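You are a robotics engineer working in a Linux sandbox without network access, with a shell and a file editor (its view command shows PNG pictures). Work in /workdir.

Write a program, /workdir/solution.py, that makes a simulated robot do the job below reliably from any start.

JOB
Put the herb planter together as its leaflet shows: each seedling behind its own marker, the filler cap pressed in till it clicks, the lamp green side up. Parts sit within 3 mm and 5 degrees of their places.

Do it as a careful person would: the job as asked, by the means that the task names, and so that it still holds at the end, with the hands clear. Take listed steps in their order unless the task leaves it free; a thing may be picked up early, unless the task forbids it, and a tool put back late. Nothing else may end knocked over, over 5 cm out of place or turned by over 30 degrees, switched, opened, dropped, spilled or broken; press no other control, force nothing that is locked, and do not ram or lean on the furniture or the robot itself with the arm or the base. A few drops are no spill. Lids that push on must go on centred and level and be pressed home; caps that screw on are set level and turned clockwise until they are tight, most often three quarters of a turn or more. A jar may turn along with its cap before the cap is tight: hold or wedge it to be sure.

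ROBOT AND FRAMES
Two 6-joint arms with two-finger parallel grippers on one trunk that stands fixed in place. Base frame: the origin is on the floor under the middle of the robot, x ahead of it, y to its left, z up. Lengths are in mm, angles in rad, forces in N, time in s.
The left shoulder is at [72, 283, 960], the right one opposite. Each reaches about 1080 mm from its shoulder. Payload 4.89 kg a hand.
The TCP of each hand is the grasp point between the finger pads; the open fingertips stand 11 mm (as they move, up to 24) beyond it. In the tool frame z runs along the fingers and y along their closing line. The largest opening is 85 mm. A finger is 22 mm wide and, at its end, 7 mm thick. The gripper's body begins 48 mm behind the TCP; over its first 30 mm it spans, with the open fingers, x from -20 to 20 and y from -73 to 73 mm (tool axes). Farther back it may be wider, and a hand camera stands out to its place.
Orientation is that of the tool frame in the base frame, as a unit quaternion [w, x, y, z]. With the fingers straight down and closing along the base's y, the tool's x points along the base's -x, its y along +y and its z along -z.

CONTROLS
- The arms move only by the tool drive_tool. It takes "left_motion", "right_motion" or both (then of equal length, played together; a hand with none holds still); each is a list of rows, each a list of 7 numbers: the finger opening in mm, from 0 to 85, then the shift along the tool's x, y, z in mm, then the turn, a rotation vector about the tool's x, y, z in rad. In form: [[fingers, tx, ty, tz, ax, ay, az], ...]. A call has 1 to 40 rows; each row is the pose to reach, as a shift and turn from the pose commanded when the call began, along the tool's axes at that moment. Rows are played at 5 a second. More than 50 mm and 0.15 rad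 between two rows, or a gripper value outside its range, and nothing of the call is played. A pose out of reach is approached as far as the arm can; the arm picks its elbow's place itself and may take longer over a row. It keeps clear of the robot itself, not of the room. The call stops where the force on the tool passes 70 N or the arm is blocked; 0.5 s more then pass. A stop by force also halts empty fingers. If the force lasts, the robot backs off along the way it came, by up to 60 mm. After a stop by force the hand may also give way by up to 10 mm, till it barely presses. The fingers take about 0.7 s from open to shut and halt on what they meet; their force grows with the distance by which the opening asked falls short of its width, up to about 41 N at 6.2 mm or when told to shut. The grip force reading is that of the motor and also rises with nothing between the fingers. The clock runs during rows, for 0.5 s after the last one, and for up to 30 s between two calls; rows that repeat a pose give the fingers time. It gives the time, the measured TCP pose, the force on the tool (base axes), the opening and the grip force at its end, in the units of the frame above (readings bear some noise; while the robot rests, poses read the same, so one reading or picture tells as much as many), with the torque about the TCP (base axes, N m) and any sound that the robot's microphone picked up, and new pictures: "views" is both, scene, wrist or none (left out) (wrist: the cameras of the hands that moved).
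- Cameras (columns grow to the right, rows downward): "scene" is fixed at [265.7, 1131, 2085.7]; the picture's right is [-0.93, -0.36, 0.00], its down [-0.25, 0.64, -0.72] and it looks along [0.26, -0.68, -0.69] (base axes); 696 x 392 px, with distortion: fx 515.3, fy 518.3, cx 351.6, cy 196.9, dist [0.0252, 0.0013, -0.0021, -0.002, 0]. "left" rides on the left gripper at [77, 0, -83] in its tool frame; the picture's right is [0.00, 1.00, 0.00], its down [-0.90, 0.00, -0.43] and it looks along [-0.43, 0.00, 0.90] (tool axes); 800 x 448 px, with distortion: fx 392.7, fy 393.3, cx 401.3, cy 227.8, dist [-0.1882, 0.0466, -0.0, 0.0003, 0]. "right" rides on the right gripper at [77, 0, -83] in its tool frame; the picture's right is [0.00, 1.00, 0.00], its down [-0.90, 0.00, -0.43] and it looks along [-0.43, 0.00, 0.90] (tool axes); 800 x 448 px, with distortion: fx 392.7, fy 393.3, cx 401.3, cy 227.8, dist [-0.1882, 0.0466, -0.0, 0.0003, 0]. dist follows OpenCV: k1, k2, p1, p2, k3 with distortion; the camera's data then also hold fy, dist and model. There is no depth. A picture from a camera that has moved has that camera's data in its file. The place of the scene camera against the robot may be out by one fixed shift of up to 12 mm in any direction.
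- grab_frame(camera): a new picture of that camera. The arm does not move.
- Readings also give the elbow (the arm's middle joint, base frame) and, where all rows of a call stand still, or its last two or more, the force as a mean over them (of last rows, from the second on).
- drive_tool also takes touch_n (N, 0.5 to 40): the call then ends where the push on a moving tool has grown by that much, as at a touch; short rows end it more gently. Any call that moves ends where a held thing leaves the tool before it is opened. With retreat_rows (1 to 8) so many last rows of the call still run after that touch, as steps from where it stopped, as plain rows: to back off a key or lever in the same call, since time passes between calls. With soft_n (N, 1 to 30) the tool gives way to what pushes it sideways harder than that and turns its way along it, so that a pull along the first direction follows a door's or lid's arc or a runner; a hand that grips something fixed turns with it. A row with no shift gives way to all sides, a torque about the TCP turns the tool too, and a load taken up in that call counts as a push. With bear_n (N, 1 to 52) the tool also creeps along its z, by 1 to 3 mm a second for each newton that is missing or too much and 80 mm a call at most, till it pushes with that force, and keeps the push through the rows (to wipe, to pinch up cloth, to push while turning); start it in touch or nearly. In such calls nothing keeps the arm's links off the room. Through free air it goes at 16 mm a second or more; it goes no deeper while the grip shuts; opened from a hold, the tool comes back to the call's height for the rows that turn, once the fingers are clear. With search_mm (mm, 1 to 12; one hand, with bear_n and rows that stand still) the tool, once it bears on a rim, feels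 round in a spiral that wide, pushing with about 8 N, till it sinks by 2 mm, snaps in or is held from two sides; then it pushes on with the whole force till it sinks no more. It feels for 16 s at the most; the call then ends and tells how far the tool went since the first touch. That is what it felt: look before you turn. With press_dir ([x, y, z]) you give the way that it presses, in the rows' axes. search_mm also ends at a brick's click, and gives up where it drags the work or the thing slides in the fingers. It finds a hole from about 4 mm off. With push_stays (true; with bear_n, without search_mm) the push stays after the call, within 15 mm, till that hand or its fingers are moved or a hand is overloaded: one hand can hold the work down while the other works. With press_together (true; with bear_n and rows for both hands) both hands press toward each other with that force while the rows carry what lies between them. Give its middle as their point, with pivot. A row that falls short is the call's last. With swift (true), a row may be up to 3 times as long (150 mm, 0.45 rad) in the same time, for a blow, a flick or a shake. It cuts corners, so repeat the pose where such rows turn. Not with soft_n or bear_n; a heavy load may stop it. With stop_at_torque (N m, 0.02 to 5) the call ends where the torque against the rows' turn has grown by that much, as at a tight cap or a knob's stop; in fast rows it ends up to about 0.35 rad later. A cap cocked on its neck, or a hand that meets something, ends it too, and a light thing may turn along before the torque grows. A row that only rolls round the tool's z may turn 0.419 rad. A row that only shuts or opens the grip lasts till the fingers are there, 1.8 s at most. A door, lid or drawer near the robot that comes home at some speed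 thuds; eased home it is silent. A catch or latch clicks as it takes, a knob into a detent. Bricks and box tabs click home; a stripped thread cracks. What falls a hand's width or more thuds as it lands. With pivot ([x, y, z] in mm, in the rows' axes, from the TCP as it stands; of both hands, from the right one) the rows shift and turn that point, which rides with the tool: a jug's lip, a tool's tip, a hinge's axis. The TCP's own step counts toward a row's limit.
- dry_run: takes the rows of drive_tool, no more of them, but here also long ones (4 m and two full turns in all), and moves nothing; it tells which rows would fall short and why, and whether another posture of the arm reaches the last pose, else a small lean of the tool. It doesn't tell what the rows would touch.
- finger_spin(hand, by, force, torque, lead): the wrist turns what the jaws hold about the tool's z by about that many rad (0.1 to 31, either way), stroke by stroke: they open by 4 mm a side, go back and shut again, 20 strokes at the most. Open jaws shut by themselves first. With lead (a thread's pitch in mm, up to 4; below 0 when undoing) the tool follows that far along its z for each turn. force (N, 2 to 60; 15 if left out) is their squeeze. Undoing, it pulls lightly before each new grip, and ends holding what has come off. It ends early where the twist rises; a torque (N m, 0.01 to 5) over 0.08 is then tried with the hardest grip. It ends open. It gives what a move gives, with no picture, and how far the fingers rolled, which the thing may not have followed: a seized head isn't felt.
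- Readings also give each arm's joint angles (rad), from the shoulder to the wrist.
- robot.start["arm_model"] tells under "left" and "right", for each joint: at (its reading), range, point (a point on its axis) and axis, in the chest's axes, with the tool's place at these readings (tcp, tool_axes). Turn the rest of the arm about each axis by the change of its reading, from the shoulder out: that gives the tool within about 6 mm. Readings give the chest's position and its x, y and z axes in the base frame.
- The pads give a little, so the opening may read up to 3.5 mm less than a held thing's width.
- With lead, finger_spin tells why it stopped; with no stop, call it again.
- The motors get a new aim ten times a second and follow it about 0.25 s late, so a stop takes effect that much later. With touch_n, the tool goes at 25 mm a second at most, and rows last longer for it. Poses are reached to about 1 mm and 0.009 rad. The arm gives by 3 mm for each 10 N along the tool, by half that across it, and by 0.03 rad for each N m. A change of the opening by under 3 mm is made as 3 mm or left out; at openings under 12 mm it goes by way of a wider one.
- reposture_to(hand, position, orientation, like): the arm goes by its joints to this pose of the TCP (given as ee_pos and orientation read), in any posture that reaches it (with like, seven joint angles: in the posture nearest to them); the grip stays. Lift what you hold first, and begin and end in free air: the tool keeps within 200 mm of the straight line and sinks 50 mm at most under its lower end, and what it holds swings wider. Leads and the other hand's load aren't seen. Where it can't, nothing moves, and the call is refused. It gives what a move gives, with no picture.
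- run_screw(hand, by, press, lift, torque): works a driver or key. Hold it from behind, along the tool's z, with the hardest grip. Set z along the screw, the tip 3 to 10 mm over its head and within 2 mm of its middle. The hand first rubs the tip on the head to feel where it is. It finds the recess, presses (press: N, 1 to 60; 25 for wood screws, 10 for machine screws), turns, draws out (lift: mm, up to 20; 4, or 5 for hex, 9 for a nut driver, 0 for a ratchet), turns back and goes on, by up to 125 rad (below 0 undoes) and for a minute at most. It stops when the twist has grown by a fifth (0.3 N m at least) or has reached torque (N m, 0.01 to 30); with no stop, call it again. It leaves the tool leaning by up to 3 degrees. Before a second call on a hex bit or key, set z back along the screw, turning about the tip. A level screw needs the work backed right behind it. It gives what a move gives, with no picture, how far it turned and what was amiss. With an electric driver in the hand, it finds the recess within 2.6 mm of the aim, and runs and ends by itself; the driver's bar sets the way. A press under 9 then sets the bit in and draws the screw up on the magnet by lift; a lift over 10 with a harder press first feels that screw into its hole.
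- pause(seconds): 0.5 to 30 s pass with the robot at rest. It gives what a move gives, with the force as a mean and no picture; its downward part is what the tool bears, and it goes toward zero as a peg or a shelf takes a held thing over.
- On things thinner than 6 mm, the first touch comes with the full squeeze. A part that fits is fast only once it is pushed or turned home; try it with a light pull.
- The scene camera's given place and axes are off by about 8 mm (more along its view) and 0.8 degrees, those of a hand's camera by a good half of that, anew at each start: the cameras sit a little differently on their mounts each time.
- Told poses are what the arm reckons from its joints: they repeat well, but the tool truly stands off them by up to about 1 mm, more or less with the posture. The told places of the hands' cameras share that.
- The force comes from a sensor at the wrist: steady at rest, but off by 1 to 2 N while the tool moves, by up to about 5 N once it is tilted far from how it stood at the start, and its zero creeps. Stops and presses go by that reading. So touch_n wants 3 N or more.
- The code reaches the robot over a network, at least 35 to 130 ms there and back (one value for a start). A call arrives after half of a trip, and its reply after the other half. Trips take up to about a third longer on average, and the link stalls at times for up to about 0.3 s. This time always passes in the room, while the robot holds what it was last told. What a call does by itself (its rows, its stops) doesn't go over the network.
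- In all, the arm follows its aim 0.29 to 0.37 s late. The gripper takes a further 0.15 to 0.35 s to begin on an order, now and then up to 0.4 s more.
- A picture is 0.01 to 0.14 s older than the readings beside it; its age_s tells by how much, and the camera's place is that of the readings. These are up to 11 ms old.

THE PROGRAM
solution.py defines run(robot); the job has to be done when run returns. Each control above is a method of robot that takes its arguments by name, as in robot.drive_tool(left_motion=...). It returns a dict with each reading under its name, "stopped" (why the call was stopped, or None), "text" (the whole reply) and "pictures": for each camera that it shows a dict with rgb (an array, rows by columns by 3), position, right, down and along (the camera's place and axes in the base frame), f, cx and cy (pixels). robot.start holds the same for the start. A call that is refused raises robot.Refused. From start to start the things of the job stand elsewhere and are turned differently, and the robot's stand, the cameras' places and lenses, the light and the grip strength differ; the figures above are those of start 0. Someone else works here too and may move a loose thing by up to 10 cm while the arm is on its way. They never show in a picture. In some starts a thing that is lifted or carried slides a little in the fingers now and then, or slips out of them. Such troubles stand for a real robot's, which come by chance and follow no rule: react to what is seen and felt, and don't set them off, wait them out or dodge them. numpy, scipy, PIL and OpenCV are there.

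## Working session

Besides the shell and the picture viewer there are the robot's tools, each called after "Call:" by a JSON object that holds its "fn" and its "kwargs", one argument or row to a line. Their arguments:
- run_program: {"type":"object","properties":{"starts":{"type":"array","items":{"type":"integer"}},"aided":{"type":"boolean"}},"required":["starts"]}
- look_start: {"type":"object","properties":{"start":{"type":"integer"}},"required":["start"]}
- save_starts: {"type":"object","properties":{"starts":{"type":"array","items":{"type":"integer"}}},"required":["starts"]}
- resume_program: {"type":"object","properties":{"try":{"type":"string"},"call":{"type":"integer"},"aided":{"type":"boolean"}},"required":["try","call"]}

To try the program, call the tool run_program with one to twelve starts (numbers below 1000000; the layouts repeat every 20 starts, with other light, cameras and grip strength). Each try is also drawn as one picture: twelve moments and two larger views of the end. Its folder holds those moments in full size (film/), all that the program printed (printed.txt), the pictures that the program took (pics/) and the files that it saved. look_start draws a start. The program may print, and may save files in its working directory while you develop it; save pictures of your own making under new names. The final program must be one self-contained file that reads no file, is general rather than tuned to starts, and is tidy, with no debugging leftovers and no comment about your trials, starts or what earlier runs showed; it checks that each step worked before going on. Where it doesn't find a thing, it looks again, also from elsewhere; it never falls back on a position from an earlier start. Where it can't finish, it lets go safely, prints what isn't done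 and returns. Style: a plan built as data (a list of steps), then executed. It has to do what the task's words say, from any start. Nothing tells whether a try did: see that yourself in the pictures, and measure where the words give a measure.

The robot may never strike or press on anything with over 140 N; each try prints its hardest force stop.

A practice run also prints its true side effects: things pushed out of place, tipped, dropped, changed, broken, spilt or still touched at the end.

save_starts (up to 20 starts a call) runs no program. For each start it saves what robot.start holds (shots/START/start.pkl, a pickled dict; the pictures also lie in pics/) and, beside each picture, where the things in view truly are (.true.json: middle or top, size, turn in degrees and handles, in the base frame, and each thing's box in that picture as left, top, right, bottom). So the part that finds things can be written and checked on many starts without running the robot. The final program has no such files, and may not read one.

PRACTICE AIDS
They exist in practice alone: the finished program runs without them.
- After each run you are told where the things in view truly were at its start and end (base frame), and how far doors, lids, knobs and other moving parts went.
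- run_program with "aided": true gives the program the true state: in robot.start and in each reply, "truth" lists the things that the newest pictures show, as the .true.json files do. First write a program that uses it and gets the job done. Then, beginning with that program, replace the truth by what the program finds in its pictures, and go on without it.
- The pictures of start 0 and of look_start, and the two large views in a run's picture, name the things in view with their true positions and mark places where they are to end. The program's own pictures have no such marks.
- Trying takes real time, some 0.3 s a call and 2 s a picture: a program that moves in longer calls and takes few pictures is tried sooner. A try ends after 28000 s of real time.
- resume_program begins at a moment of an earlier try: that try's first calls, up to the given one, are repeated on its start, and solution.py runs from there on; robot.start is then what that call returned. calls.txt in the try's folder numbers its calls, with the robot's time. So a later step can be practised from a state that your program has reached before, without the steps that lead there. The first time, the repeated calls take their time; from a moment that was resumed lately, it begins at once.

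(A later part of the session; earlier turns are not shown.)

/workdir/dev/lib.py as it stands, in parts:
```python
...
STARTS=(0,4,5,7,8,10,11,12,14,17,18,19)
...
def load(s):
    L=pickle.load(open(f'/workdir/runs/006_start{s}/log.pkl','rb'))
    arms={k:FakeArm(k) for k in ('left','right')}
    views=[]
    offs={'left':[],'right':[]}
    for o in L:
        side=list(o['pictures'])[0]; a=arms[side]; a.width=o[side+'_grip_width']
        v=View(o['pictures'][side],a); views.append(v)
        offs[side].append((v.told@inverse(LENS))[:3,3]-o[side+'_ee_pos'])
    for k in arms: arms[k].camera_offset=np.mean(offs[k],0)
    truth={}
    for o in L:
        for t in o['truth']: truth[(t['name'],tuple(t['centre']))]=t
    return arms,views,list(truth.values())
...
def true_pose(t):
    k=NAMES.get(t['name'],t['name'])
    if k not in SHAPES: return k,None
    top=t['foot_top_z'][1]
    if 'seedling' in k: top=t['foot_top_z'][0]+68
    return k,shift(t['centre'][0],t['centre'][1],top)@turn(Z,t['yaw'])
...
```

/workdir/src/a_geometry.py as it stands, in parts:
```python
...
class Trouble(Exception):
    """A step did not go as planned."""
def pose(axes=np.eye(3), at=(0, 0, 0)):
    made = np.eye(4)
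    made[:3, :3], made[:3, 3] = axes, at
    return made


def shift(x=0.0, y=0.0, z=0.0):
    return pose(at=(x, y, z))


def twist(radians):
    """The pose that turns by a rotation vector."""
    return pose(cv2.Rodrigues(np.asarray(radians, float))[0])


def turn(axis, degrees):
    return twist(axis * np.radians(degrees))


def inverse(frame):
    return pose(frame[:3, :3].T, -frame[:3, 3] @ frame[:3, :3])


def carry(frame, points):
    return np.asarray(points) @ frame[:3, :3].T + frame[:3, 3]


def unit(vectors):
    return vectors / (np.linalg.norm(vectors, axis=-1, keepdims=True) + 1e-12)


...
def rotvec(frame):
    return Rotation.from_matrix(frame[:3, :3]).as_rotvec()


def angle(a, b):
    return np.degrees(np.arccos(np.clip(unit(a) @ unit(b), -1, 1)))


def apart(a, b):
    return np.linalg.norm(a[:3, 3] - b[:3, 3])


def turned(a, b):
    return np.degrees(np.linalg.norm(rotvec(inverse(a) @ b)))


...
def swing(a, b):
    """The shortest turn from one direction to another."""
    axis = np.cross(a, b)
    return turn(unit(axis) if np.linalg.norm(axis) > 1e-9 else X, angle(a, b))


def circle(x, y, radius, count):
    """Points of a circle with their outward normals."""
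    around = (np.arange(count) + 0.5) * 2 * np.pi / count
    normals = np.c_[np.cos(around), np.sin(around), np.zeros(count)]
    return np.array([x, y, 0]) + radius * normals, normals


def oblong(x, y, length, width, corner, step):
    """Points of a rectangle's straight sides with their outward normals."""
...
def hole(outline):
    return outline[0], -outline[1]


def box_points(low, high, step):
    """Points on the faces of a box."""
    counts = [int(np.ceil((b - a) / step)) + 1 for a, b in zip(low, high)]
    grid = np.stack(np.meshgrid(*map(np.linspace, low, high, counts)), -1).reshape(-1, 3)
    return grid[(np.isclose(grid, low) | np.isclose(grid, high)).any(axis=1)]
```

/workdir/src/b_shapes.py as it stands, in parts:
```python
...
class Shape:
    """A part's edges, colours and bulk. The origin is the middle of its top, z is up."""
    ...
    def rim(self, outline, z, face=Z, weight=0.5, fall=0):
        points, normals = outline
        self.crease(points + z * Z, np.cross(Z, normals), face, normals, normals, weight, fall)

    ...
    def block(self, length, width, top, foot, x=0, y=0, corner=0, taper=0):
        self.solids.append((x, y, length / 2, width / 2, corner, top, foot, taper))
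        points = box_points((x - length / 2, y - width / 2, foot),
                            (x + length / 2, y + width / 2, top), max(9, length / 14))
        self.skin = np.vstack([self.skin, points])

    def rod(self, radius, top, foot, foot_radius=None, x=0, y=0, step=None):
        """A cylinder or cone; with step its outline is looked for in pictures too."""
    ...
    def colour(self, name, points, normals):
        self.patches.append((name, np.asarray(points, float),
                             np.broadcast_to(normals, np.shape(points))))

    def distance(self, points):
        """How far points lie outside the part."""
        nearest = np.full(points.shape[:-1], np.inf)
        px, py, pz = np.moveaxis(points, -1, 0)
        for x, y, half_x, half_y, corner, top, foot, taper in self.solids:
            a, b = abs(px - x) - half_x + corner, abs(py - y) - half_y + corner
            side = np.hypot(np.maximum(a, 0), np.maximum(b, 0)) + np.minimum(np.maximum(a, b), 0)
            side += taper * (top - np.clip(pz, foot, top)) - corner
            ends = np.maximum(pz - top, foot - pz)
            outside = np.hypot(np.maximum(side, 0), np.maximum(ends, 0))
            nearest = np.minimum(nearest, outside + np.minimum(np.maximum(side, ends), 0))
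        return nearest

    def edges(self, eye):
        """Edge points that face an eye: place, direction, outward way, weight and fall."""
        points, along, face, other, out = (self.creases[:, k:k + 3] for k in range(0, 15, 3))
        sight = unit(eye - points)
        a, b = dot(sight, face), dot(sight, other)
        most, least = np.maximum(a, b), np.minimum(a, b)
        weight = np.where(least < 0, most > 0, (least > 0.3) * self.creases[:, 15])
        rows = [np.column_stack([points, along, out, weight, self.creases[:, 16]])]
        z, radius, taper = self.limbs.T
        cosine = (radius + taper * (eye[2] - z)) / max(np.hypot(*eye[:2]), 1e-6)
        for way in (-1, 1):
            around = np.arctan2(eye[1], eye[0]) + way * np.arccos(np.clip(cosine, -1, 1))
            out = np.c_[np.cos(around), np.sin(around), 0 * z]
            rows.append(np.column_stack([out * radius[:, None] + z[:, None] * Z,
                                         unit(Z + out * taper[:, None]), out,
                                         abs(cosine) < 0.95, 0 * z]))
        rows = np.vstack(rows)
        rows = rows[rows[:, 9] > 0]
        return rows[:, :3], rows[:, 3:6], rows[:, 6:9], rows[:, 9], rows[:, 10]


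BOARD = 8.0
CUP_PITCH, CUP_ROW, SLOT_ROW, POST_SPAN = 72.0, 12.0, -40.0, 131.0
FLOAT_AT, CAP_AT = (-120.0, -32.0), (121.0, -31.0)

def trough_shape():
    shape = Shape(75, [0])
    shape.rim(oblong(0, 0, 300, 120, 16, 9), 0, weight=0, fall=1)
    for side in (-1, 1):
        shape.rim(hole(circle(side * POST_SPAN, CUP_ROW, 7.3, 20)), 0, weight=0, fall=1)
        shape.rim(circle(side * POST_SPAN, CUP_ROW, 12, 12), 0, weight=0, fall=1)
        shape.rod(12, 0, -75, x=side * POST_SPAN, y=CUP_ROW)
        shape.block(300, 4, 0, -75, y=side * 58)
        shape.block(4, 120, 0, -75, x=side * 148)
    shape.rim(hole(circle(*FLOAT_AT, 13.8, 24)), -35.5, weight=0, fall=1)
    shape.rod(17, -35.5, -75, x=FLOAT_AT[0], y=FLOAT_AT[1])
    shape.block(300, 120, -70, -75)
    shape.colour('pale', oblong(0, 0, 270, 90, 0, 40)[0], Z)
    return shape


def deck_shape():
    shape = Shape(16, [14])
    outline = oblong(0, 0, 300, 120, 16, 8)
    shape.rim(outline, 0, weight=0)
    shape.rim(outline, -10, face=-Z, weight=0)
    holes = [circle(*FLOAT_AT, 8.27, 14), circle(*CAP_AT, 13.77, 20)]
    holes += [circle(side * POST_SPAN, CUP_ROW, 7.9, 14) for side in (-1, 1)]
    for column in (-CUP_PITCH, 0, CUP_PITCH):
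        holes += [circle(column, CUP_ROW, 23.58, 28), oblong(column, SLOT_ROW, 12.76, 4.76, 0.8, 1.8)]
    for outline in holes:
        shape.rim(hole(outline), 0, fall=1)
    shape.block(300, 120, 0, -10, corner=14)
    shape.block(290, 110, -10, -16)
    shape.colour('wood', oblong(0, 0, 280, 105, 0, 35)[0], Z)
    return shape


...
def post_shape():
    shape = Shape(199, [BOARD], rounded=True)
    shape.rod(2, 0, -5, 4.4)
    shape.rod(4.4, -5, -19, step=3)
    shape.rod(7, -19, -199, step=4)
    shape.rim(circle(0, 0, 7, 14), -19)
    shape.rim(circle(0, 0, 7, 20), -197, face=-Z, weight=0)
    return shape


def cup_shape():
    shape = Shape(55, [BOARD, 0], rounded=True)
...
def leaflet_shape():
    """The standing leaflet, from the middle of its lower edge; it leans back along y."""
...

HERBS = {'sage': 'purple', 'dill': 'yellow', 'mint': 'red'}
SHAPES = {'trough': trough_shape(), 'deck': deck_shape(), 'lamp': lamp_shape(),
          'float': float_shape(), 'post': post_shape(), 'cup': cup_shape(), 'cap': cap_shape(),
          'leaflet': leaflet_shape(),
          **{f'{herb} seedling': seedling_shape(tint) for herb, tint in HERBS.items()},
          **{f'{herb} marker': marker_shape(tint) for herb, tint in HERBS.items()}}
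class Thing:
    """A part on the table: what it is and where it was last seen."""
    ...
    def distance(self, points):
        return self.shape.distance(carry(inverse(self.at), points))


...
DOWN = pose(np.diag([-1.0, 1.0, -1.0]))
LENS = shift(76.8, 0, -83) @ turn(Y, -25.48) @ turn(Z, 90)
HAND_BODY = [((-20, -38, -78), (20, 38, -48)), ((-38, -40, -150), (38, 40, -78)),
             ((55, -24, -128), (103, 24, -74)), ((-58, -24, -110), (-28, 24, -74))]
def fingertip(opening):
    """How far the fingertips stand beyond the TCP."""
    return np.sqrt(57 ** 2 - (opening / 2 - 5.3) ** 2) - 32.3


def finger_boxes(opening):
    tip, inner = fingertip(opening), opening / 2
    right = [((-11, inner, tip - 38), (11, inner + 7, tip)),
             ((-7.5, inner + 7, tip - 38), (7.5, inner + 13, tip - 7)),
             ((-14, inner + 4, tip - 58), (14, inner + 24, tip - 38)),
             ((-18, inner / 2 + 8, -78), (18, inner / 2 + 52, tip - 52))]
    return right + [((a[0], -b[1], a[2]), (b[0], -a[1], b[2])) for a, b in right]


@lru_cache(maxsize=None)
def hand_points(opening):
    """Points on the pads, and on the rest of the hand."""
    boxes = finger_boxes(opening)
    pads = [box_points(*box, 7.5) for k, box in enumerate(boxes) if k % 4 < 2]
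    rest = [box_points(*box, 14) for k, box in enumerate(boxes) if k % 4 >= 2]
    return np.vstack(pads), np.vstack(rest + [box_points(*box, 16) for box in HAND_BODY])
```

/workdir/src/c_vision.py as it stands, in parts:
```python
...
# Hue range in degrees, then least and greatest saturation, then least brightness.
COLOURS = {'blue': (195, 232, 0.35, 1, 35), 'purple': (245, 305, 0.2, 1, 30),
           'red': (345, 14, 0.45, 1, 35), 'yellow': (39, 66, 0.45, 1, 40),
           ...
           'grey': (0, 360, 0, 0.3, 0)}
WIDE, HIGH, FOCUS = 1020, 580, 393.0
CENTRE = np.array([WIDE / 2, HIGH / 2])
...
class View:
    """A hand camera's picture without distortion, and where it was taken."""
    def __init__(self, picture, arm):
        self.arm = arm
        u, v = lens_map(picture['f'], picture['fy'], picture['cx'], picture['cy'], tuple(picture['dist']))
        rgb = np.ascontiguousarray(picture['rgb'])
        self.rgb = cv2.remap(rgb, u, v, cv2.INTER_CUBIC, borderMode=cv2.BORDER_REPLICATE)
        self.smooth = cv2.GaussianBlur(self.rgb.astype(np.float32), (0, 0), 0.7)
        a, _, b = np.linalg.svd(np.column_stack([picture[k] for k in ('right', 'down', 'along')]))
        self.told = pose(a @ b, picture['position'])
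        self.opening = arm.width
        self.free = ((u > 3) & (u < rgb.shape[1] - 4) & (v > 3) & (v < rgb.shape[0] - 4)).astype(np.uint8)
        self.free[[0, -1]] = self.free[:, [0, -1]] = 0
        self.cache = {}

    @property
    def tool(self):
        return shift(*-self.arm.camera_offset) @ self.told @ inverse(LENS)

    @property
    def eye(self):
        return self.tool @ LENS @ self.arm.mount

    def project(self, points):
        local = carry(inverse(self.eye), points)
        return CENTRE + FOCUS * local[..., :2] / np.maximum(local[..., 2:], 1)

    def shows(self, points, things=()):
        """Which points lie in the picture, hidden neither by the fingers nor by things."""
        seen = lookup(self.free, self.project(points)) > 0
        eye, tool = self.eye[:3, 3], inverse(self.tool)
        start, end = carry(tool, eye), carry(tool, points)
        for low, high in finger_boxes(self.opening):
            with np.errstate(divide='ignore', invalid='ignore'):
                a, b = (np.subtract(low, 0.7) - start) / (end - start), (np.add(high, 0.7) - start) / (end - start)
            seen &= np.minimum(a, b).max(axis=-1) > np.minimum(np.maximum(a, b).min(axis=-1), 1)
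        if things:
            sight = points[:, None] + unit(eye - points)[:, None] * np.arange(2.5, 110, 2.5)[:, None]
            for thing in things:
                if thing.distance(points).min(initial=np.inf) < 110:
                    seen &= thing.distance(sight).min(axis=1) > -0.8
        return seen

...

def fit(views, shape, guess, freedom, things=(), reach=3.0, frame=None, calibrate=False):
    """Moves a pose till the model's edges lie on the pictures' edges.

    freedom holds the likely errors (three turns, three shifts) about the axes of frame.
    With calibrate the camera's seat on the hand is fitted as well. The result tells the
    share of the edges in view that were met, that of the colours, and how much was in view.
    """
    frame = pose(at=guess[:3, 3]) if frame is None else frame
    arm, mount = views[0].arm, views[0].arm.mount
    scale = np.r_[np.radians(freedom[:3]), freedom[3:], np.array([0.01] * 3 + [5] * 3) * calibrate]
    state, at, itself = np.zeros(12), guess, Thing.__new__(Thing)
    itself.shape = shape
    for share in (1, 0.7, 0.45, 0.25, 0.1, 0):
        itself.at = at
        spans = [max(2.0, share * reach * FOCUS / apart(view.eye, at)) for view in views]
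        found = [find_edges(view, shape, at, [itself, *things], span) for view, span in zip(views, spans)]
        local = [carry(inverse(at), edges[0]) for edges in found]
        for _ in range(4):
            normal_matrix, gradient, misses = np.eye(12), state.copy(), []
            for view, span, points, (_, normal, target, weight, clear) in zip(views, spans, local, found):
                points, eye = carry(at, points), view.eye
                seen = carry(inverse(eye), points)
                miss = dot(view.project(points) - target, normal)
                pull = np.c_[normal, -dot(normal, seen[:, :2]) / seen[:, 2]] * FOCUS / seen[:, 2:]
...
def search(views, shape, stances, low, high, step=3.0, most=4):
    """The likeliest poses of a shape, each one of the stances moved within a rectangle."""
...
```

```bash
cd /workdir; python3 - <<'EOF'
import re
p='src/b_shapes.py'; s=open(p).read()
old=s[s.index("def trough_shape():"):s.index("def deck_shape():")]
new='''def trough_shape():
    shape = Shape(75, [0])
    shape.rim(oblong(0, 0, 300.2, 119.9, 16, 9), -0.9, weight=0, fall=1)
    shape.rim(hole(oblong(0, 0, 290.5, 110.3, 16, 12)), -0.9, weight=0, fall=1)
    for side in (-1, 1):
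        shape.rim(hole(circle(side * POST_SPAN, CUP_ROW, 7.2, 20)), -0.7, weight=0, fall=1)
        shape.rim(circle(side * POST_SPAN, CUP_ROW, 12.8, 16), -0.7, weight=0, fall=1)
        shape.rod(12.5, 0, -75, x=side * POST_SPAN, y=CUP_ROW)
        shape.block(300, 4, 0, -75, y=side * 58)
        shape.block(4, 120, 0, -75, x=side * 148)
    shape.rim(hole(circle(*FLOAT_AT, 14.15, 24)), -35.5, weight=0, fall=1)
    shape.rim(circle(*FLOAT_AT, 17.7, 24), -35.5, weight=0, fall=1)
    shape.rod(17.5, -35.5, -75, x=FLOAT_AT[0], y=FLOAT_AT[1])
    shape.block(300, 120, -70, -75)
    shape.colour('pale', oblong(0, 0, 270, 90, 0, 40)[0], Z)
    return shape


'''
s=s.replace(old,new); open(p,'w').write(s)
p='src/c_vision.py'; s=open(p).read()
s=s.replace('''        self.told = pose(a @ b, picture['position'])
''','''        self.tool = pose(a @ b @ LENS[:3, :3].T, arm.at[:3, 3])
''')
s=s.replace('''    @property
    def tool(self):
        return shift(*-self.arm.camera_offset) @ self.told @ inverse(LENS)

''','')
s=s.replace('''def fit(views, shape, guess, freedom,''','''def fit(views, kind, guess, freedom,''')
s=s.replace('''    state, at, itself = np.zeros(12), guess, Thing.__new__(Thing)
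    itself.shape = shape
    for share in (1, 0.7, 0.45, 0.25, 0.1, 0):
        itself.at = at
''','''    shape, state, at = SHAPES[kind], np.zeros(12), guess
    for share in (1, 0.7, 0.45, 0.25, 0.1, 0):
''')
s=s.replace("[itself, *things], span)","[Thing(kind, at), *things], span)")
open(p,'w').write(s)
p='dev/lib.py'; s=open(p).read()
s=s.replace("a.width=o[side+'_grip_width']","a.width=o[side+'_grip_width']; a.at=shift(*o[side+'_ee_pos'])")
s=s.replace("        offs[side].append((v.told@inverse(LENS))[:3,3]-o[side+'_ee_pos'])\n","").replace("    for k in arms: arms[k].camera_offset=np.mean(offs[k],0)\n","")
open(p,'w').write(s)
EOF
cd dev; cat > t7.py <<'EOF'
from lib import *
np.set_printoptions(precision=1,suppress=True,linewidth=200)
mounts={}
for s in [int(a) for a in sys.argv[1:]] or STARTS:
    arms,views,truth=load(s)
    T={}
    for t in truth:
        k,p=true_pose(t)
        if p is not None: T.setdefault(k,[]).append(p)
    for kind,cv,side in (('deck',[0,1,2,3,4,5],'right'),('trough',[7,8,9,10,11],'left')):
        f=fit([views[i] for i in cv],kind,T[kind][0],(.2,.2,.2,.5,.5,.5),reach=12,calibrate=True)
        f=fit([views[i] for i in cv],kind,T[kind][0],(.2,.2,.2,.5,.5,.5),reach=3,calibrate=True)
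        mounts[s,side]=arms[side].mount
    known=[Thing(k,T[k][0]) for k in ('deck','trough')]
    print('start',s)
    for kind in ['lamp','post','float','cap','cup']+[f'{h} {w}' for w in ('seedling','marker') for h in HERBS]:
        right=kind in('lamp','post','float','cap')
        vs=[views[i] for i in ((0,2,3,4) if right else (6,7,8,9))]
        sh=SHAPES[kind]; t0=time.time()
        yaws=[0] if sh.rounded else (range(-12,13,3) if kind=='lamp' else range(0,180,20))
        st=[shift(0,0,750+h+sh.height)@turn(Z,a) for h in sh.stands[:1] for a in yaws]
        if kind=='cup': st=[shift(0,0,750+h+sh.height) for h in sh.stands]
        hits=search(vs,sh,st,(600,-560 if right else -100),(1060,50 if right else 700),step=3,most=6 if kind=='cup' else 4)
        t1=time.time()
        out=[]
        for h in hits:
            f=fit(vs,kind,h,(.5,.5,0.01 if sh.rounded else 8,3,3,2),known,reach=4)
            d=min(T[kind],key=lambda p:apart(p,f.at))
            out.append(('%s %.2f %.2f %d'%(f.at[:3,3]-d[:3,3],f.edges,f.colours,f.count)) if apart(d,f.at)<12 else 'x %.2f %.2f'%(f.edges,f.colours))
        print('  %-13s %.1f %.1f'%(kind,t1-t0,time.time()-t1),' | '.join(out))
if len(sys.argv)<2: pickle.dump(mounts,open('mounts3.pkl','wb'))
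EOF
python3 t7.py 0 12 19
```

```text
start 0
  lamp          1.6 0.3 [-0.2  0.3 -0.3] 1.00 1.00 849 | x 0.65 0.69 | x 0.58 0.59
  post          0.8 0.3 x 0.47 0.70 | [-0.1  0.4 -0.7] 0.72 0.70 357 | x 0.49 0.70 | x 0.39 0.70
  float         0.5 0.3 [-0.2  0.2 -1.1] 0.87 0.97 352 | x 0.55 0.78 | x 0.40 0.55 | x 0.45 0.51
  cap           0.1 0.1 [-0.6  0.4 -0.5] 0.85 0.99 126
  cup           1.6 0.5 [ 0.  -0.1 -0.5] 0.72 1.00 331 | [-0.1 -0.1 -0.4] 0.65 0.99 116 | x 0.23 0.65 | x 0.34 0.92 | x 0.29 0.69 | x 0.20 0.99
  sage seedling 0.3 0.1 [ 0.1  0.3 -0.5] 0.66 0.80 93
  dill seedling 0.3 0.1 [ 0.1 -0.1 -0.9] 0.65 0.97 225 | x 0.32 0.43
  mint seedling 0.3 0.1 [ 0.1 -0.1 -0.6] 0.70 0.74 202 | x 0.36 0.48
  sage marker   1.3 0.2 [ 0.3 -0.1 -1.4] 0.61 0.90 71 | x 0.63 0.21
  dill marker   1.5 0.2 [-1.7 -0.3 -0.5] 0.39 0.87 205 | x 0.35 0.49 | x 0.40 0.46
  mint marker   1.4 0.1 [-3.2  0.1  1.5] 0.49 0.68 250 | [-5.7  6.7  1.4] 0.36 0.33 224
start 12
  lamp          1.6 0.3 [-0.5 -0.2 -0.7] 0.99 1.00 856 | x 0.65 0.69 | x 0.56 0.56
  post          1.0 0.3 [-0.6  1.  -0.1] 0.70 0.70 401 | [-0.3  0.3 -0.4] 0.71 0.70 234 | x 0.49 0.70 | x 0.36 0.70
  float         0.6 0.4 [-0.4 -0.1 -1.3] 0.84 0.99 341 | x 0.43 0.67 | x 0.33 0.90 | x 0.41 0.51
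  cap           0.1 0.1 [-1.   0.  -1.1] 0.80 0.99 132
  cup           1.2 0.4 [-0.4  0.6  0.3] 0.70 0.89 339 | [-0.9  0.5  1. ] 0.76 0.81 243 | [-0.4  0.7  0.3] 0.65 0.86 132 | x 0.20 0.67 | x 0.24 0.67 | x 0.20 0.64
  sage seedling 0.3 0.0 
  dill seedling 0.3 0.0 
  mint seedling 0.3 0.2 [-0.2  0.7 -0.2] 0.70 0.90 239 | x 0.34 0.57
  sage marker   1.3 0.0 
  dill marker   1.4 0.1 [ 2.6  1.  -2.5] 0.39 0.40 232
  mint marker   1.5 0.2 [-0.2  1.  -0.3] 0.67 0.99 263 | x 0.37 0.41 | x 0.48 0.44
start 19
  lamp          1.6 0.3 [0.  0.3 0.1] 0.99 1.00 853 | x 0.64 0.69 | x 0.54 0.59
  post          0.9 0.3 x 0.47 0.70 | x 0.46 0.70 | x 0.48 0.70 | [ 0.4 -0.1 -0.8] 0.68 0.70 332
  float         0.6 0.3 [ 0.4 -0.2 -0.9] 0.74 0.99 352 | x 0.45 0.70 | x 0.24 0.40 | x 0.32 0.46
  cap           0.1 0.1 [-0.2  0.4 -0.2] 0.74 0.95 130
  cup           1.8 0.5 [-0.2  0.4 -0.2] 0.79 0.89 352 | [ 0.1 -0.4 -0.1] 0.71 0.93 299 | [ 0.2 -0.2  0.1] 0.64 0.90 104 | x 0.21 0.99 | x 0.30 0.99 | x 0.25 0.84
  sage seedling 0.3 0.0 
  dill seedling 0.3 0.1 [-0.3  0.1 -0.3] 0.66 0.76 224
  mint seedling 0.3 0.1 [-0.6  0.7 -0.6] 0.68 0.47 214
  sage marker   1.4 0.0 
  dill marker   1.5 0.2 [ 0.   0.2 -0.2] 0.72 0.75 218 | x 0.54 0.34 | [-7.4  2.2 -0.7] 0.39 0.53 173
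  mint marker   1.5 0.1 [-0.5  0.2  0.3] 0.75 0.63 253
```

```bash
cd /workdir/dev; python3 t7.py > /tmp/t7.txt; cat > t8.py <<'EOF'
from lib import *
np.set_printoptions(precision=2,suppress=True,linewidth=200)
mounts=pickle.load(open('mounts3.pkl','rb'))
stat={}
for s in STARTS:
    arms,views,truth=load(s)
    things=[Thing(k,p) for (k,p),t in zip(map(true_pose,truth),truth) if p is not None and k!='leaflet' and t['tilt']<10]
    tr=[t for t in things if t.kind=='trough'][0]
    for k,a in arms.items():
        a.mount=mounts[s,k]
        px=[]
        for v in views:
            if v.arm is a:
                p=carry(tr.at,tr.shape.patches[0][1]); p=p[v.shows(p)]
                u=v.project(p).round().astype(int); px+=list(v.smooth[u[:,1],u[:,0]])
        px=np.array(px); m=np.median(px/px.mean(1,keepdims=True),0); a.balance=(1/m).astype(np.float32)
        print(s,k,m,np.median(px).round(),end='   ')
    print()
    for v in views[:12]:
        hsv=cv2.cvtColor(cv2.GaussianBlur(v.smooth*v.arm.balance,(0,0),0.8),cv2.COLOR_RGB2HSV)
        for t in things:
            for name,pts,nr in t.shape.patches:
                p=carry(t.at,pts); p=p[dot(unit(v.eye[:3,3]-p),nr@t.at[:3,:3].T)>0.15]
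                p=p[v.shows(p,[o for o in things if o is not t])]
                if len(p) and apart(v.eye,t.at)<520:
                    u=v.project(p).round().astype(int); stat.setdefault((t.kind,name),[]).extend(hsv[u[:,1],u[:,0]])
for k,x in stat.items():
    x=np.array(x); h=x[:,0]
    if k[1]=='red': h=(h+180)%360-180
    q=(3,15,50,85,97)
    print('%-24s'%' '.join(k),len(x),np.percentile(h,q).round(),np.percentile(x[:,1],q),np.percentile(x[:,2],q).round())
EOF
python3 t8.py
```

```text
0 left [1.04 1.03 0.94] 143.0   0 right [1.05 1.03 0.92] 166.0   
4 left [1.04 1.02 0.95] 165.0   4 right [1.04 1.02 0.94] 159.0   
5 left [1.07 1.02 0.91] 128.0   5 right [1.09 1.02 0.89] 151.0   
7 left [1.08 1.02 0.9 ] 152.0   7 right [1.09 1.02 0.89] 178.0   
8 left [1.1  1.02 0.88] 127.0   8 right [1.11 1.01 0.88] 157.0   
10 left [1.04 1.03 0.93] 148.0   10 right [1.04 1.02 0.94] 160.0   
11 left [1.09 1.01 0.9 ] 162.0   11 right [1.08 1.01 0.91] 169.0   
12 left [1.19 0.99 0.82] 138.0   12 right [1.09 1.02 0.89] 174.0   
14 left [1.08 1.02 0.9 ] 152.0   14 right [1.07 1.02 0.91] 160.0   
17 left [1.06 1.01 0.93] 135.0   17 right [1.06 1.02 0.92] 169.0   
18 left [1.04 1.02 0.94] 157.0   18 right [1.07 1.02 0.92] 162.0   
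19 left [0.9  1.05 1.04] 145.0   19 right [1.1  1.03 0.88] 155.0   
float orange             552 [21. 22. 24. 25. 27.] [0.51 0.68 0.74 0.79 0.81] [ 95. 110. 133. 180. 204.]
float pale               154 [ 32. 188. 222. 230. 241.] [0.01 0.02 0.05 0.06 0.07] [ 97. 107. 151. 182. 214.]
deck wood                2185 [ 10.  25.  28.  30. 253.] [0.09 0.27 0.47 0.52 0.57] [121. 141. 168. 192. 219.]
lamp green               1360 [113. 113. 115. 124. 137.] [0.2  0.26 0.38 0.41 0.43] [113. 128. 147. 165. 186.]
trough pale              1640 [ 22.  38. 193. 236. 312.] [0.   0.   0.02 0.07 0.12] [ 63.  96. 153. 185. 219.]
sage seedling purple     547 [252. 260. 263. 269. 281.] [0.2  0.27 0.37 0.44 0.46] [ 56.  83. 170. 205. 231.]
dill seedling yellow     663 [40. 42. 45. 47. 51.] [0.4  0.49 0.62 0.71 0.76] [ 66.  85. 133. 193. 221.]
mint seedling red        794 [ 0.  3.  5. 10. 14.] [0.23 0.38 0.55 0.65 0.7 ] [ 68.  82. 117. 158. 181.]
cap blue                 325 [213. 214. 214. 215. 217.] [0.48 0.59 0.65 0.68 0.69] [162. 178. 201. 219. 234.]
cup grey                 1614 [117. 217. 225. 235. 296.] [0.04 0.07 0.12 0.13 0.17] [ 27.  41.  65.  88. 124.]
sage marker purple       146 [242. 255. 261. 265. 267.] [0.19 0.32 0.38 0.4  0.44] [ 39.  52.  90. 178. 199.]
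dill marker yellow       415 [43. 44. 45. 51. 59.] [0.33 0.44 0.62 0.74 0.78] [ 57.  72. 117. 214. 231.]
mint marker red          465 [-7. -1.  7.  8.  9.] [0.26 0.39 0.64 0.73 0.76] [ 60.  74. 111. 187. 207.]
```

```bash
cd /workdir; df -h . | tail -1; python3 - <<'EOF'
p='src/c_vision.py'; s=open(p).read()
old=s[s.index("COLOURS = {"):s.index("WIDE, HIGH")]
new='''COLOURS = {'blue': (198, 230, 0.38, 1, 35), 'purple': (243, 295, 0.2, 1, 30),
           'red': (345, 13, 0.35, 1, 35), 'yellow': (37, 64, 0.33, 1, 40),
           'orange': (14, 34, 0.55, 1, 60), 'green': (90, 142, 0.18, 1, 50),
           'wood': (14, 48, 0.2, 0.8, 50), 'pale': (0, 360, 0, 0.36, 60),
           'grey': (0, 360, 0, 0.22, 0)}
'''
s=s.replace(old,new); open(p,'w').write(s)

p='src/b_shapes.py'; s=open(p).read()
s=s.replace('''    shape.rim(circle(0, 0, 7, 20), -197, face=-Z, weight=0)
''','''    shape.rim(circle(0, 0, 7, 20), -197, face=-Z, weight=0)
    points, normals = circle(0, 0, 4, 5)
    for z in range(-25, -180, -30):
        shape.colour('grey', points + z * Z, normals)
''')
old=s[s.index("    def distance(self, points):\n        \"\"\"How far"):s.index("    def edges(self, eye)")]
new='''    def distance(self, points, within):
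        """How far points lie outside the part; beyond within, it is at least what is told."""
        rough = np.maximum(self.skin.min(axis=0) - points, points - self.skin.max(axis=0)).max(axis=-1)
        close = rough < within
        if close.any():
            px, py, pz = points[close].T
            x, y, half_x, half_y, corner, top, foot, taper = np.array(self.solids).T[..., None]
            a, b = abs(px - x) - half_x + corner, abs(py - y) - half_y + corner
            side = np.hypot(np.maximum(a, 0), np.maximum(b, 0)) + np.minimum(np.maximum(a, b), 0)
            side += taper * (top - np.clip(pz, foot, top)) - corner
            ends = np.maximum(pz - top, foot - pz)
            outside = np.hypot(np.maximum(side, 0), np.maximum(ends, 0))
            rough[close] = (outside + np.minimum(np.maximum(side, ends), 0)).min(axis=0)
        return rough

'''
s=s.replace(old,new)
s=s.replace('''    def distance(self, points):
        return self.shape.distance(carry(inverse(self.at), points))
''','''    def distance(self, points, within=0):
        return self.shape.distance(carry(inverse(self.at), points), within)

    @property
    def middle(self):
        return self.at[:3, 3] - self.at[:3, 2] * self.shape.height / 2

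    @property
    def skin(self):
        return carry(self.at, self.shape.skin)
''')
s=s.replace('''          'leaflet': leaflet_shape(),
''','''          'leaflet': leaflet_shape(), 'holder': holder_shape(),
''')
s=s.replace('''HERBS = {''','''def holder_shape():
    """What may be left on a board where a part stood."""
    shape = Shape(22, [BOARD], rounded=True)
    shape.rod(14, 0, -22)
    return shape


HERBS = {''')
old=s[s.index("def finger_boxes"):]
new='''def finger_boxes(opening):
    """Both fingers as boxes, the pads and their backs first."""
    tip, inner = fingertip(opening), opening / 2
    one = [((-11, inner, tip - 38), (11, inner + 7, tip)),
           ((-7.5, inner + 7, tip - 38), (7.5, inner + 13, tip - 7)),
           ((-14, inner + 4, tip - 58), (14, inner + 24, tip - 38)),
           ((-18, inner * 0.8 + 4, tip - 72), (18, inner * 0.8 + 37, tip - 54)),
           ((-18, 8, -80), (18, inner * 0.4 + 58, tip - 70))]
    return [box for a, b in one for box in ((a, b), ((a[0], -b[1], a[2]), (b[0], -a[1], b[2])))]


@lru_cache(maxsize=None)
def hand_points(opening):
    """Points on the pads, on the fingers' links and on the hand's body."""
    boxes = finger_boxes(opening)
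    return [np.vstack([box_points(*box, step) for box in group])
            for group, step in ((boxes[:4], 7.5), (boxes[4:], 14), (HAND_BODY, 16))]
'''
s=s.replace(old,new)
open(p,'w').write(s)
p='src/c_vision.py'; s=open(p).read()
s=s.replace('''            for thing in things:
                if thing.distance(points).min(initial=np.inf) < 110:
                    seen &= thing.distance(sight).min(axis=1) > -0.8
''','''            for thing in things:
                near = thing.distance(sight[:, len(sight.T[0]) // 2]) < 56
                seen[near] &= thing.distance(sight[near]).min(axis=1, initial=0) > -0.8
''').replace("sight[:, len(sight.T[0]) // 2]","sight[:, sight.shape[1] // 2]")
open(p,'w').write(s)
EOF
cat > src/d_arms.py <<'EOF'

# ---------------------------------------------------------------- the arms

OPEN = 85.0
Posture = namedtuple('Posture', 'slack roll pan bones')


class Arm:
    """One arm with its hand, its camera and what it holds."""

    def __init__(self, robot, side):
        self.robot, self.side = robot, side
        self.sign = 1 if side == 'left' else -1
        self.shoulder = np.array([60.0, 420.0 * self.sign, 960.0])
        self.mount, self.balance = np.eye(4), np.ones(3)
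        self.opening = OPEN
        self.load = None  # the thing in the hand
        self.hold = None  # its pose in the tool's frame
        self.read(robot.start)
        self.aim = self.at

    def read(self, reply):
        w, x, y, z = reply[f'{self.side}_orientation']
        self.at = pose(Rotation.from_quat([x, y, z, w]).as_matrix(), reply[f'{self.side}_ee_pos'])
        self.width = reply[f'{self.side}_grip_width']
        self.reply = reply
        if self.load:
            self.load.at = self.at @ self.hold

    def posture(self, tool):
        """The reach left at a pose, the turns of the last and first joint, and points in the links."""
        along = tool[:3, 2]
        wrist = tool[:3, 3] - 242 * along
        x, y, _ = wrist - self.shoulder
        pan = np.arctan2(y, x) + self.sign * np.arcsin(134 / max(np.hypot(x, y), 135))
        left = np.array([-np.sin(pan), np.cos(pan), 0])
        pivot = unit(np.cross(along, left))
        knee = wrist - 100 * pivot
        end = knee + 134 * self.sign * left
        span, line = np.linalg.norm(end - self.shoulder), unit(end - self.shoulder)
        near = (span ** 2 + 425 ** 2 - 392 ** 2) / (2 * span)
        elbow = self.shoulder + near * line + np.sqrt(max(425 ** 2 - near ** 2, 0)) * np.cross(line, left)
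        roll = np.arctan2(-tool[:3, 0] @ np.cross(pivot, along), -tool[:3, 0] @ pivot)
        bones = [np.linspace(a, b, count, endpoint=False) for a, b, count in (
            (wrist + 50 * along, wrist, 1), (wrist, knee, 3), (knee, end, 3), (end, elbow, 9))]
        return Posture(817 - span, np.degrees(roll), np.degrees(pan), np.vstack(bones))

    def reaches(self, tool, spare=4):
        posture = self.posture(tool)
        return spare <= posture.slack < 520 and abs(posture.roll) < 170 - spare and angle(tool[:3, 2], -Z) < 63

    def drawn_in(self, tool, by=0):
        """A pose moved toward the shoulder by so much, or as far as it takes to reach it."""
        toward = unit((self.shoulder - tool[:3, 3]) * [1, 1, 0])
        while by < 400 and self.posture(shift(*toward * by) @ tool).slack < 6:
            by += 8
        return shift(*toward * by) @ tool

    def bearing(self, tool):
        """A pose's turn about the upright, as the last joint is wound, and its lean after that turn."""
        level, posture = swing(tool[:3, 2], -Z) @ tool, self.posture(tool)
        yaw = np.degrees(np.arctan2(-level[1, 0], -level[0, 0]))
        yaw += 360 * round((posture.pan + posture.roll - yaw) / 360)
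        return np.r_[tool[:3, 3], yaw, turn(Z, -yaw)[:3, :3] @ tool[:3, 2]]

    def line(self, start, goal, stride, swivel, eased=False):
        """Poses on the way to a goal; what hangs upright at both ends stays upright."""
        a, b = self.bearing(start), self.bearing(goal)
        turning = abs(b[3] - a[3]) + angle(a[4:], b[4:])
        steps = max(apart(start, goal) / stride, turning / swivel, 0.1) * (1.5 if eased else 1)
        shares = np.linspace(0, 1, int(np.ceil(steps)) + 1)[1:]
        if eased:
            shares = shares ** 2 * (3 - 2 * shares)
        return [shift(*c[:3]) @ turn(Z, c[3]) @ swing(-Z, c[4:]) @ DOWN for c in a + shares[:, None] * (b - a)]

    def drive(self, poses, views='none', **guards):
        """Plays poses as rows. Tells why it was stopped, if it was."""
        while poses:
            steps = []
            while poses and len(steps) < 40 and turned(self.aim, poses[0]) < 150:
                steps.append(inverse(self.aim) @ poses[0])
                poses = poses[1:]
            rows = [[float(value) for value in (self.opening, *step[:3, 3], *rotvec(step))] for step in steps]
            self.read(self.robot.drive_tool(**{f'{self.side}_motion': rows},
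                                            views='none' if poses else views, **guards))
            self.aim = self.aim @ steps[-1]
            stopped = self.reply['stopped']
            if stopped or apart(self.aim, self.at) > 4 or turned(self.aim, self.at) > 2:
                self.aim = self.at
                return stopped or 'out of reach'
        return None

    def move(self, *goals, look=False):
        """Goes through free air by straight lines, and takes a picture at the end if asked."""
        poses = [self.aim]
        for goal in goals:
            poses += self.line(poses[-1], goal, 35 if self.load else 45, 6, eased=True)
        stopped = self.drive(poses[1:] + poses[-1:], views='wrist' if look else 'none')
        if stopped:
            raise Trouble(f'the {self.side} arm was stopped on its way: {stopped}')
        return View(self.reply['pictures'][self.side], self) if look else None

    def look(self):
        return View(self.robot.grab_frame(camera=self.side)['pictures'][self.side], self)

    def trim(self, goal, within=0.2):
        """Goes to a pose close by, making up for what the arm lags behind its aim."""
        for _ in range(3):
            self.move(shift(*self.aim[:3, 3] - self.at[:3, 3]) @ goal)
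            if apart(self.at, goal) < within:
                break

    def feel(self, way, force, stride):
        """Goes straight by so much, or till it touches something. Tells whether it did."""
        stopped = self.drive(self.line(self.aim, shift(*way) @ self.aim, stride, 6), touch_n=force)
        if stopped and 'touch' not in stopped:
            raise Trouble(f'the {self.side} arm was stopped: {stopped}')
        return bool(stopped)

    def fingers(self, opening):
        self.opening = opening
        self.drive([self.aim] * 4)
EOF
cat > dev/e9.py <<'EOF'
def run(robot):
    np.set_printoptions(precision=2,suppress=True,linewidth=200)
    a=Arm(robot,'left')
    def rep(tag):
        print(tag,a.at[:3,3]-a.aim[:3,3],np.degrees(rotvec(a.at@inverse(a.aim))),a.reply['time_s'])
    def ori(p,yaw=0,tilt=0): return shift(*p)@turn(Z,yaw)@turn(Y,-tilt)@DOWN
    a.move(ori([a.at[0,3],a.at[1,3],1080])); rep('up')
    for p,yaw,tilt in (([750,0,1000],-90,0),([650,400,1000],90,0),([800,100,1000],-150,20),([750,50,1000],110,0),([750,50,950],110,0)):
        g=ori(p,yaw,tilt); print('slack',a.posture(g)[:3])
        a.move(g); rep('move'); print('   q',a.reply['left_joint angles'],a.reply['left_elbow'],a.posture(g).bones[-1])
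    a.move(a.aim); rep('hold')
    for d in ([0.2,0,0],[0.2,0,0],[-0.2,0,0],[-0.2,0,0],[0,0.3,0],[0,0.3,0],[0,-0.3,0],[0,-0.3,0],[0,0,-20]):
        p0=a.at[:3,3]; a.move(shift(*d)@a.aim); rep(f'{d} {a.at[:3,3]-p0}')
    a.feel(np.array([0,0,-10.]),4,1.5); rep('feel')
    a.feel(np.array([0,0,-10.]),4,1.5); rep('feel')
    a.fingers(20); rep('fingers %.1f'%a.width)
    a.fingers(60); rep('fingers %.1f'%a.width)
    a.move(ori([600,-20,950],-30)); a.move(ori([640,-20,800],-30)); rep('low')
    print(a.drive(a.line(a.aim,shift(0,0,-50)@a.aim,1.5,6),touch_n=4)); print(a.reply['text'][:400],a.reply['left_contact_force'],a.at[:3,3])
    a.move(a.aim); rep('hold'); print(a.reply['left_contact_force'])
    a.move(shift(0,0,30)@a.aim); rep('up')
    a.move(ori([640,-20,1000],-30));rep('up');a.move(ori([650,400,1000],90)); rep('far')
    print(robot.grab_frame(camera='left').keys())
EOF
cat src/*.py dev/e9.py > solution.py
```

```text
/dev/vda        252G  1.9G   80G   3% /
```

Call:
{"fn": "run_program", "kwargs": {
  "starts": [3],
  "aided": true
}}

```text
start 3: the program crashed; ended at 76 s after 24 calls; force stops 0; side effects: none; picture: runs/007_start3/film.png
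truly, at the start (base frame, mm): planter trough middle [790.0, 100.0, 787.0], turned -90.0 degrees; water-level float middle [820.0, -320.0, 811.0], turned -90.0 degrees; planter deck middle [790.0, -155.0, 772.0], turned 0.0 degrees; net cup middle [675.0, 380.0, 785.0], turned -90.0 degrees; sage seedling middle [675.0, 305.0, 814.0], turned -90.0 degrees; sage marker middle [675.0, 460.0, 785.0], turned -90.0 degrees; net cup middle [750.0, 380.0, 785.0], turned -90.0 degrees; dill seedling middle [750.0, 305.0, 812.0], turned -90.0 degrees; dill marker middle [750.0, 460.0, 785.0], turned -90.0 degrees; net cup middle [1029.0, 410.0, 777.0], turned 11.0 degrees; mint seedling middle [825.0, 305.0, 810.0], turned -90.0 degrees; mint marker middle [825.0, 460.0, 785.0], turned -90.0 degrees; lamp post middle [665.0, -320.0, 857.0], turned -90.0 degrees; lamp post middle [735.0, -320.0, 857.0], turned -90.0 degrees; grow lamp middle [790.0, -267.0, 778.0], turned 0.0 degrees; filler cap middle [905.0, -317.0, 767.0], turned 0.0 degrees
truly, at the end (base frame, mm): planter trough middle [790.0, 100.0, 787.0], turned -90.0 degrees; water-level float middle [820.0, -320.0, 811.0], turned -90.0 degrees; planter deck middle [790.0, -155.0, 772.0], turned 0.0 degrees; net cup middle [675.0, 380.0, 785.0], turned -90.0 degrees; sage seedling middle [675.0, 305.0, 814.0], turned -90.0 degrees; sage marker middle [675.0, 460.0, 785.0], turned -90.0 degrees; net cup middle [750.0, 380.0, 785.0], turned -90.0 degrees; dill seedling middle [750.0, 305.0, 812.0], turned -90.0 degrees; dill marker middle [750.0, 460.0, 785.0], turned -90.0 degrees; net cup middle [1029.0, 410.0, 777.0], turned 11.0 degrees; mint seedling middle [825.0, 305.0, 810.0], turned -90.0 degrees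; mint marker middle [825.0, 460.0, 785.0], turned -90.0 degrees; lamp post middle [665.0, -320.0, 857.0], turned -90.0 degrees; lamp post middle [735.0, -320.0, 857.0], turned -90.0 degrees; grow lamp middle [790.0, -267.0, 778.0], turned 0.0 degrees; filler cap middle [905.0, -317.0, 767.0], turned 0.0 degrees
 6.6
   q [0.38, 0.803, 0.0, 0.803, 1.6, 1.571, -1.19] [341.0, 300.0, 1255.1] [ 383.5   290.74 1254.57]
slack (np.float64(264.65763532070514), np.float64(78.82166343887992), np.float64(11.17833656112008))
move [ 0.   0.3 -0.2] [-0.24 -0.08 -0.32] 17.6
   q [-0.197, 0.25, 0.0, 1.662, 1.911, 1.567, 1.368] [164.1, 434.0, 1371.9] [ 203.37  448.33 1357.39]
slack (np.float64(10.10546954913309), np.float64(-141.78201013170082), np.float64(-9.961880268388025))
move [-0.   0.  -0.2] [-0.08  0.01  0.26] 32.5
   q [0.173, 1.044, 0.0, 0.321, 1.093, 1.346, -2.473] [421.0, 349.9, 1173.8] [ 464.29  348.99 1181.87]
slack (np.float64(88.78999614987185), np.float64(128.34699269056586), np.float64(-18.34699269056585))
move [0.3 0.3 0.1] [0.13 0.19 0.11] 48.3
   q [0.319, 0.726, 0.0, 0.935, 1.658, 1.573, 2.243] [325.9, 325.0, 1278.1] [ 367.99  317.86 1274.66]
slack (np.float64(106.6551473351808), np.float64(128.34699269056586), np.float64(-18.34699269056585))
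move [ 0.1  0.  -0.2] [0.13 0.19 0.11] 49.6
   q [0.321, 0.747, 0.0, 1.03, 1.773, 1.573, 2.243] [332.0, 322.0, 1272.0] [ 373.62  315.99 1263.76]
hold [0.1 0.  0. ] [0.13 0.19 0.11] 50.7
[0.2, 0, 0] [ 0.   0.  -0.1] [-0.1  0.  -0.1] [0.13 0.19 0.11] 51.9
[0.2, 0, 0] [0. 0. 0.] [-0.3  0.  -0.1] [0.13 0.19 0.11] 53.0
[-0.2, 0, 0] [0. 0. 0.] [-0.1 -0.  -0.1] [0.13 0.19 0.11] 54.1
[-0.2, 0, 0] [0. 0. 0.] [ 0.1 -0.  -0.1] [0.13 0.19 0.11] 55.2
[0, 0.3, 0] [0. 0. 0.] [ 0.1 -0.3 -0.1] [0.13 0.19 0.11] 56.3
[0, 0.3, 0] [0. 0. 0.] [ 0.1 -0.6 -0.1] [0.13 0.19 0.11] 57.4
[0, -0.3, 0] [0. 0. 0.] [ 0.1 -0.3 -0.1] [0.13 0.19 0.11] 58.5
[0, -0.3, 0] [0. 0. 0.] [ 0.1  0.  -0.1] [0.13 0.19 0.11] 59.7
[0, 0, -20] [  0.1   0.  -20.4] [ 0.2  0.  -0.5] [0.13 0.19 0.11] 60.8
feel [ 0.5 -0.1 -0.2] [0.13 0.19 0.11] 62.9
feel [ 0.1 -0.3 -0.1] [0.13 0.19 0.11] 65.0
fingers 19.9 [ 0.1 -0.3 -0.1] [0.13 0.19 0.11] 67.5
fingers 59.8 [ 0.1 -0.3 -0.1] [0.13 0.19 0.11] 69.6
Traceback (most recent call last):
  File "solution.py", line 792, in run
    a.move(ori([600,-20,950],-30)); a.move(ori([640,-20,800],-30)); rep('low')
    ~~~~~~^^^^^^^^^^^^^^^^^^^^^^^^
  File "solution.py", line 752, in move
    raise Trouble(f'the {self.side} arm was stopped on its way: {stopped}')
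<run_path>.Trouble: the left arm was stopped on its way: out of reach
```

```bash
cd /workdir; cat > dev/e9.py <<'EOF'
def run(robot):
    np.set_printoptions(precision=2,suppress=True,linewidth=200)
    a=Arm(robot,'right'); b=Arm(robot,'left')
    def ori(p,yaw=0,tilt=0): return shift(*p)@turn(Z,yaw)@turn(Y,-tilt)@DOWN
    b.move(ori([520,480,1100]))
    a.mount=shift(-1.35,-2.89,-0.09)@twist([0.003,-0.007,-0.003])
    D=shift(790,-155,780)
    v=a.move(ori([790,-155,1050]),ori([790,-155,870]),look=True)
    D=fit([v],'deck',D,(1,1,1,5,5,5),reach=5).at
    t0=v.tool; aim0=a.aim; at0=a.at
    def rep(tag):
        v=a.look(); v.tool=t0
        f=fit([v],'deck',D,(.3,.3,.3,30,30,30),reach=4) if abs(a.at[2,3]-870)<2 else fit([v],'deck',shift(*(t0[:3,3]-a.at[:3,3]))@D,(.3,.3,.3,30,30,30),reach=4)
        M=D@inverse(f.at)@t0
        print('%-14s'%tag,'aim',a.aim[:3,3]-aim0[:3,3],'read-aim',a.at[:3,3]-at0[:3,3]-(a.aim[:3,3]-aim0[:3,3]),'seen-aim',M[:3,3]-t0[:3,3]-(a.aim[:3,3]-aim0[:3,3]),np.degrees(rotvec(M@inverse(t0))))
    rep('start')
    for d in ([0.3,0,0],[0.3,0,0],[0.3,0,0],[0.3,0,0],[-1.2,0,0],[0,0.3,0],[0,0.3,0],[0,-0.6,0],[0,0,20],[0,0,-20],[0,0,20],[0.3,0,-20],[0,0,-20],[0,0,20],[5,0,0],[-5,0,0],[0,5,0],[0,-5,0]):
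        a.move(shift(*d)@a.aim); rep(str(d))
    for k in range(3):
        a.feel(np.array([0,0,-10.]),4,1.5); rep('feel')
    a.move(ori([790,-155,1000]),ori([640,-20,1000]),ori([640,-20,800]))
    print(a.drive(a.line(a.aim,shift(0,0,-50)@a.aim,1.5,6),touch_n=4)); print(a.reply['text'][:200],a.reply['right_contact_force'],a.at[:3,3])
    a.move(a.aim);  print(a.reply['right_contact_force'],a.at[:3,3])
    a.move(shift(0,0,30)@a.aim); print(a.at[:3,3]-a.aim[:3,3])
EOF
cat src/*.py dev/e9.py > solution.py
```

```text
(no output)
```

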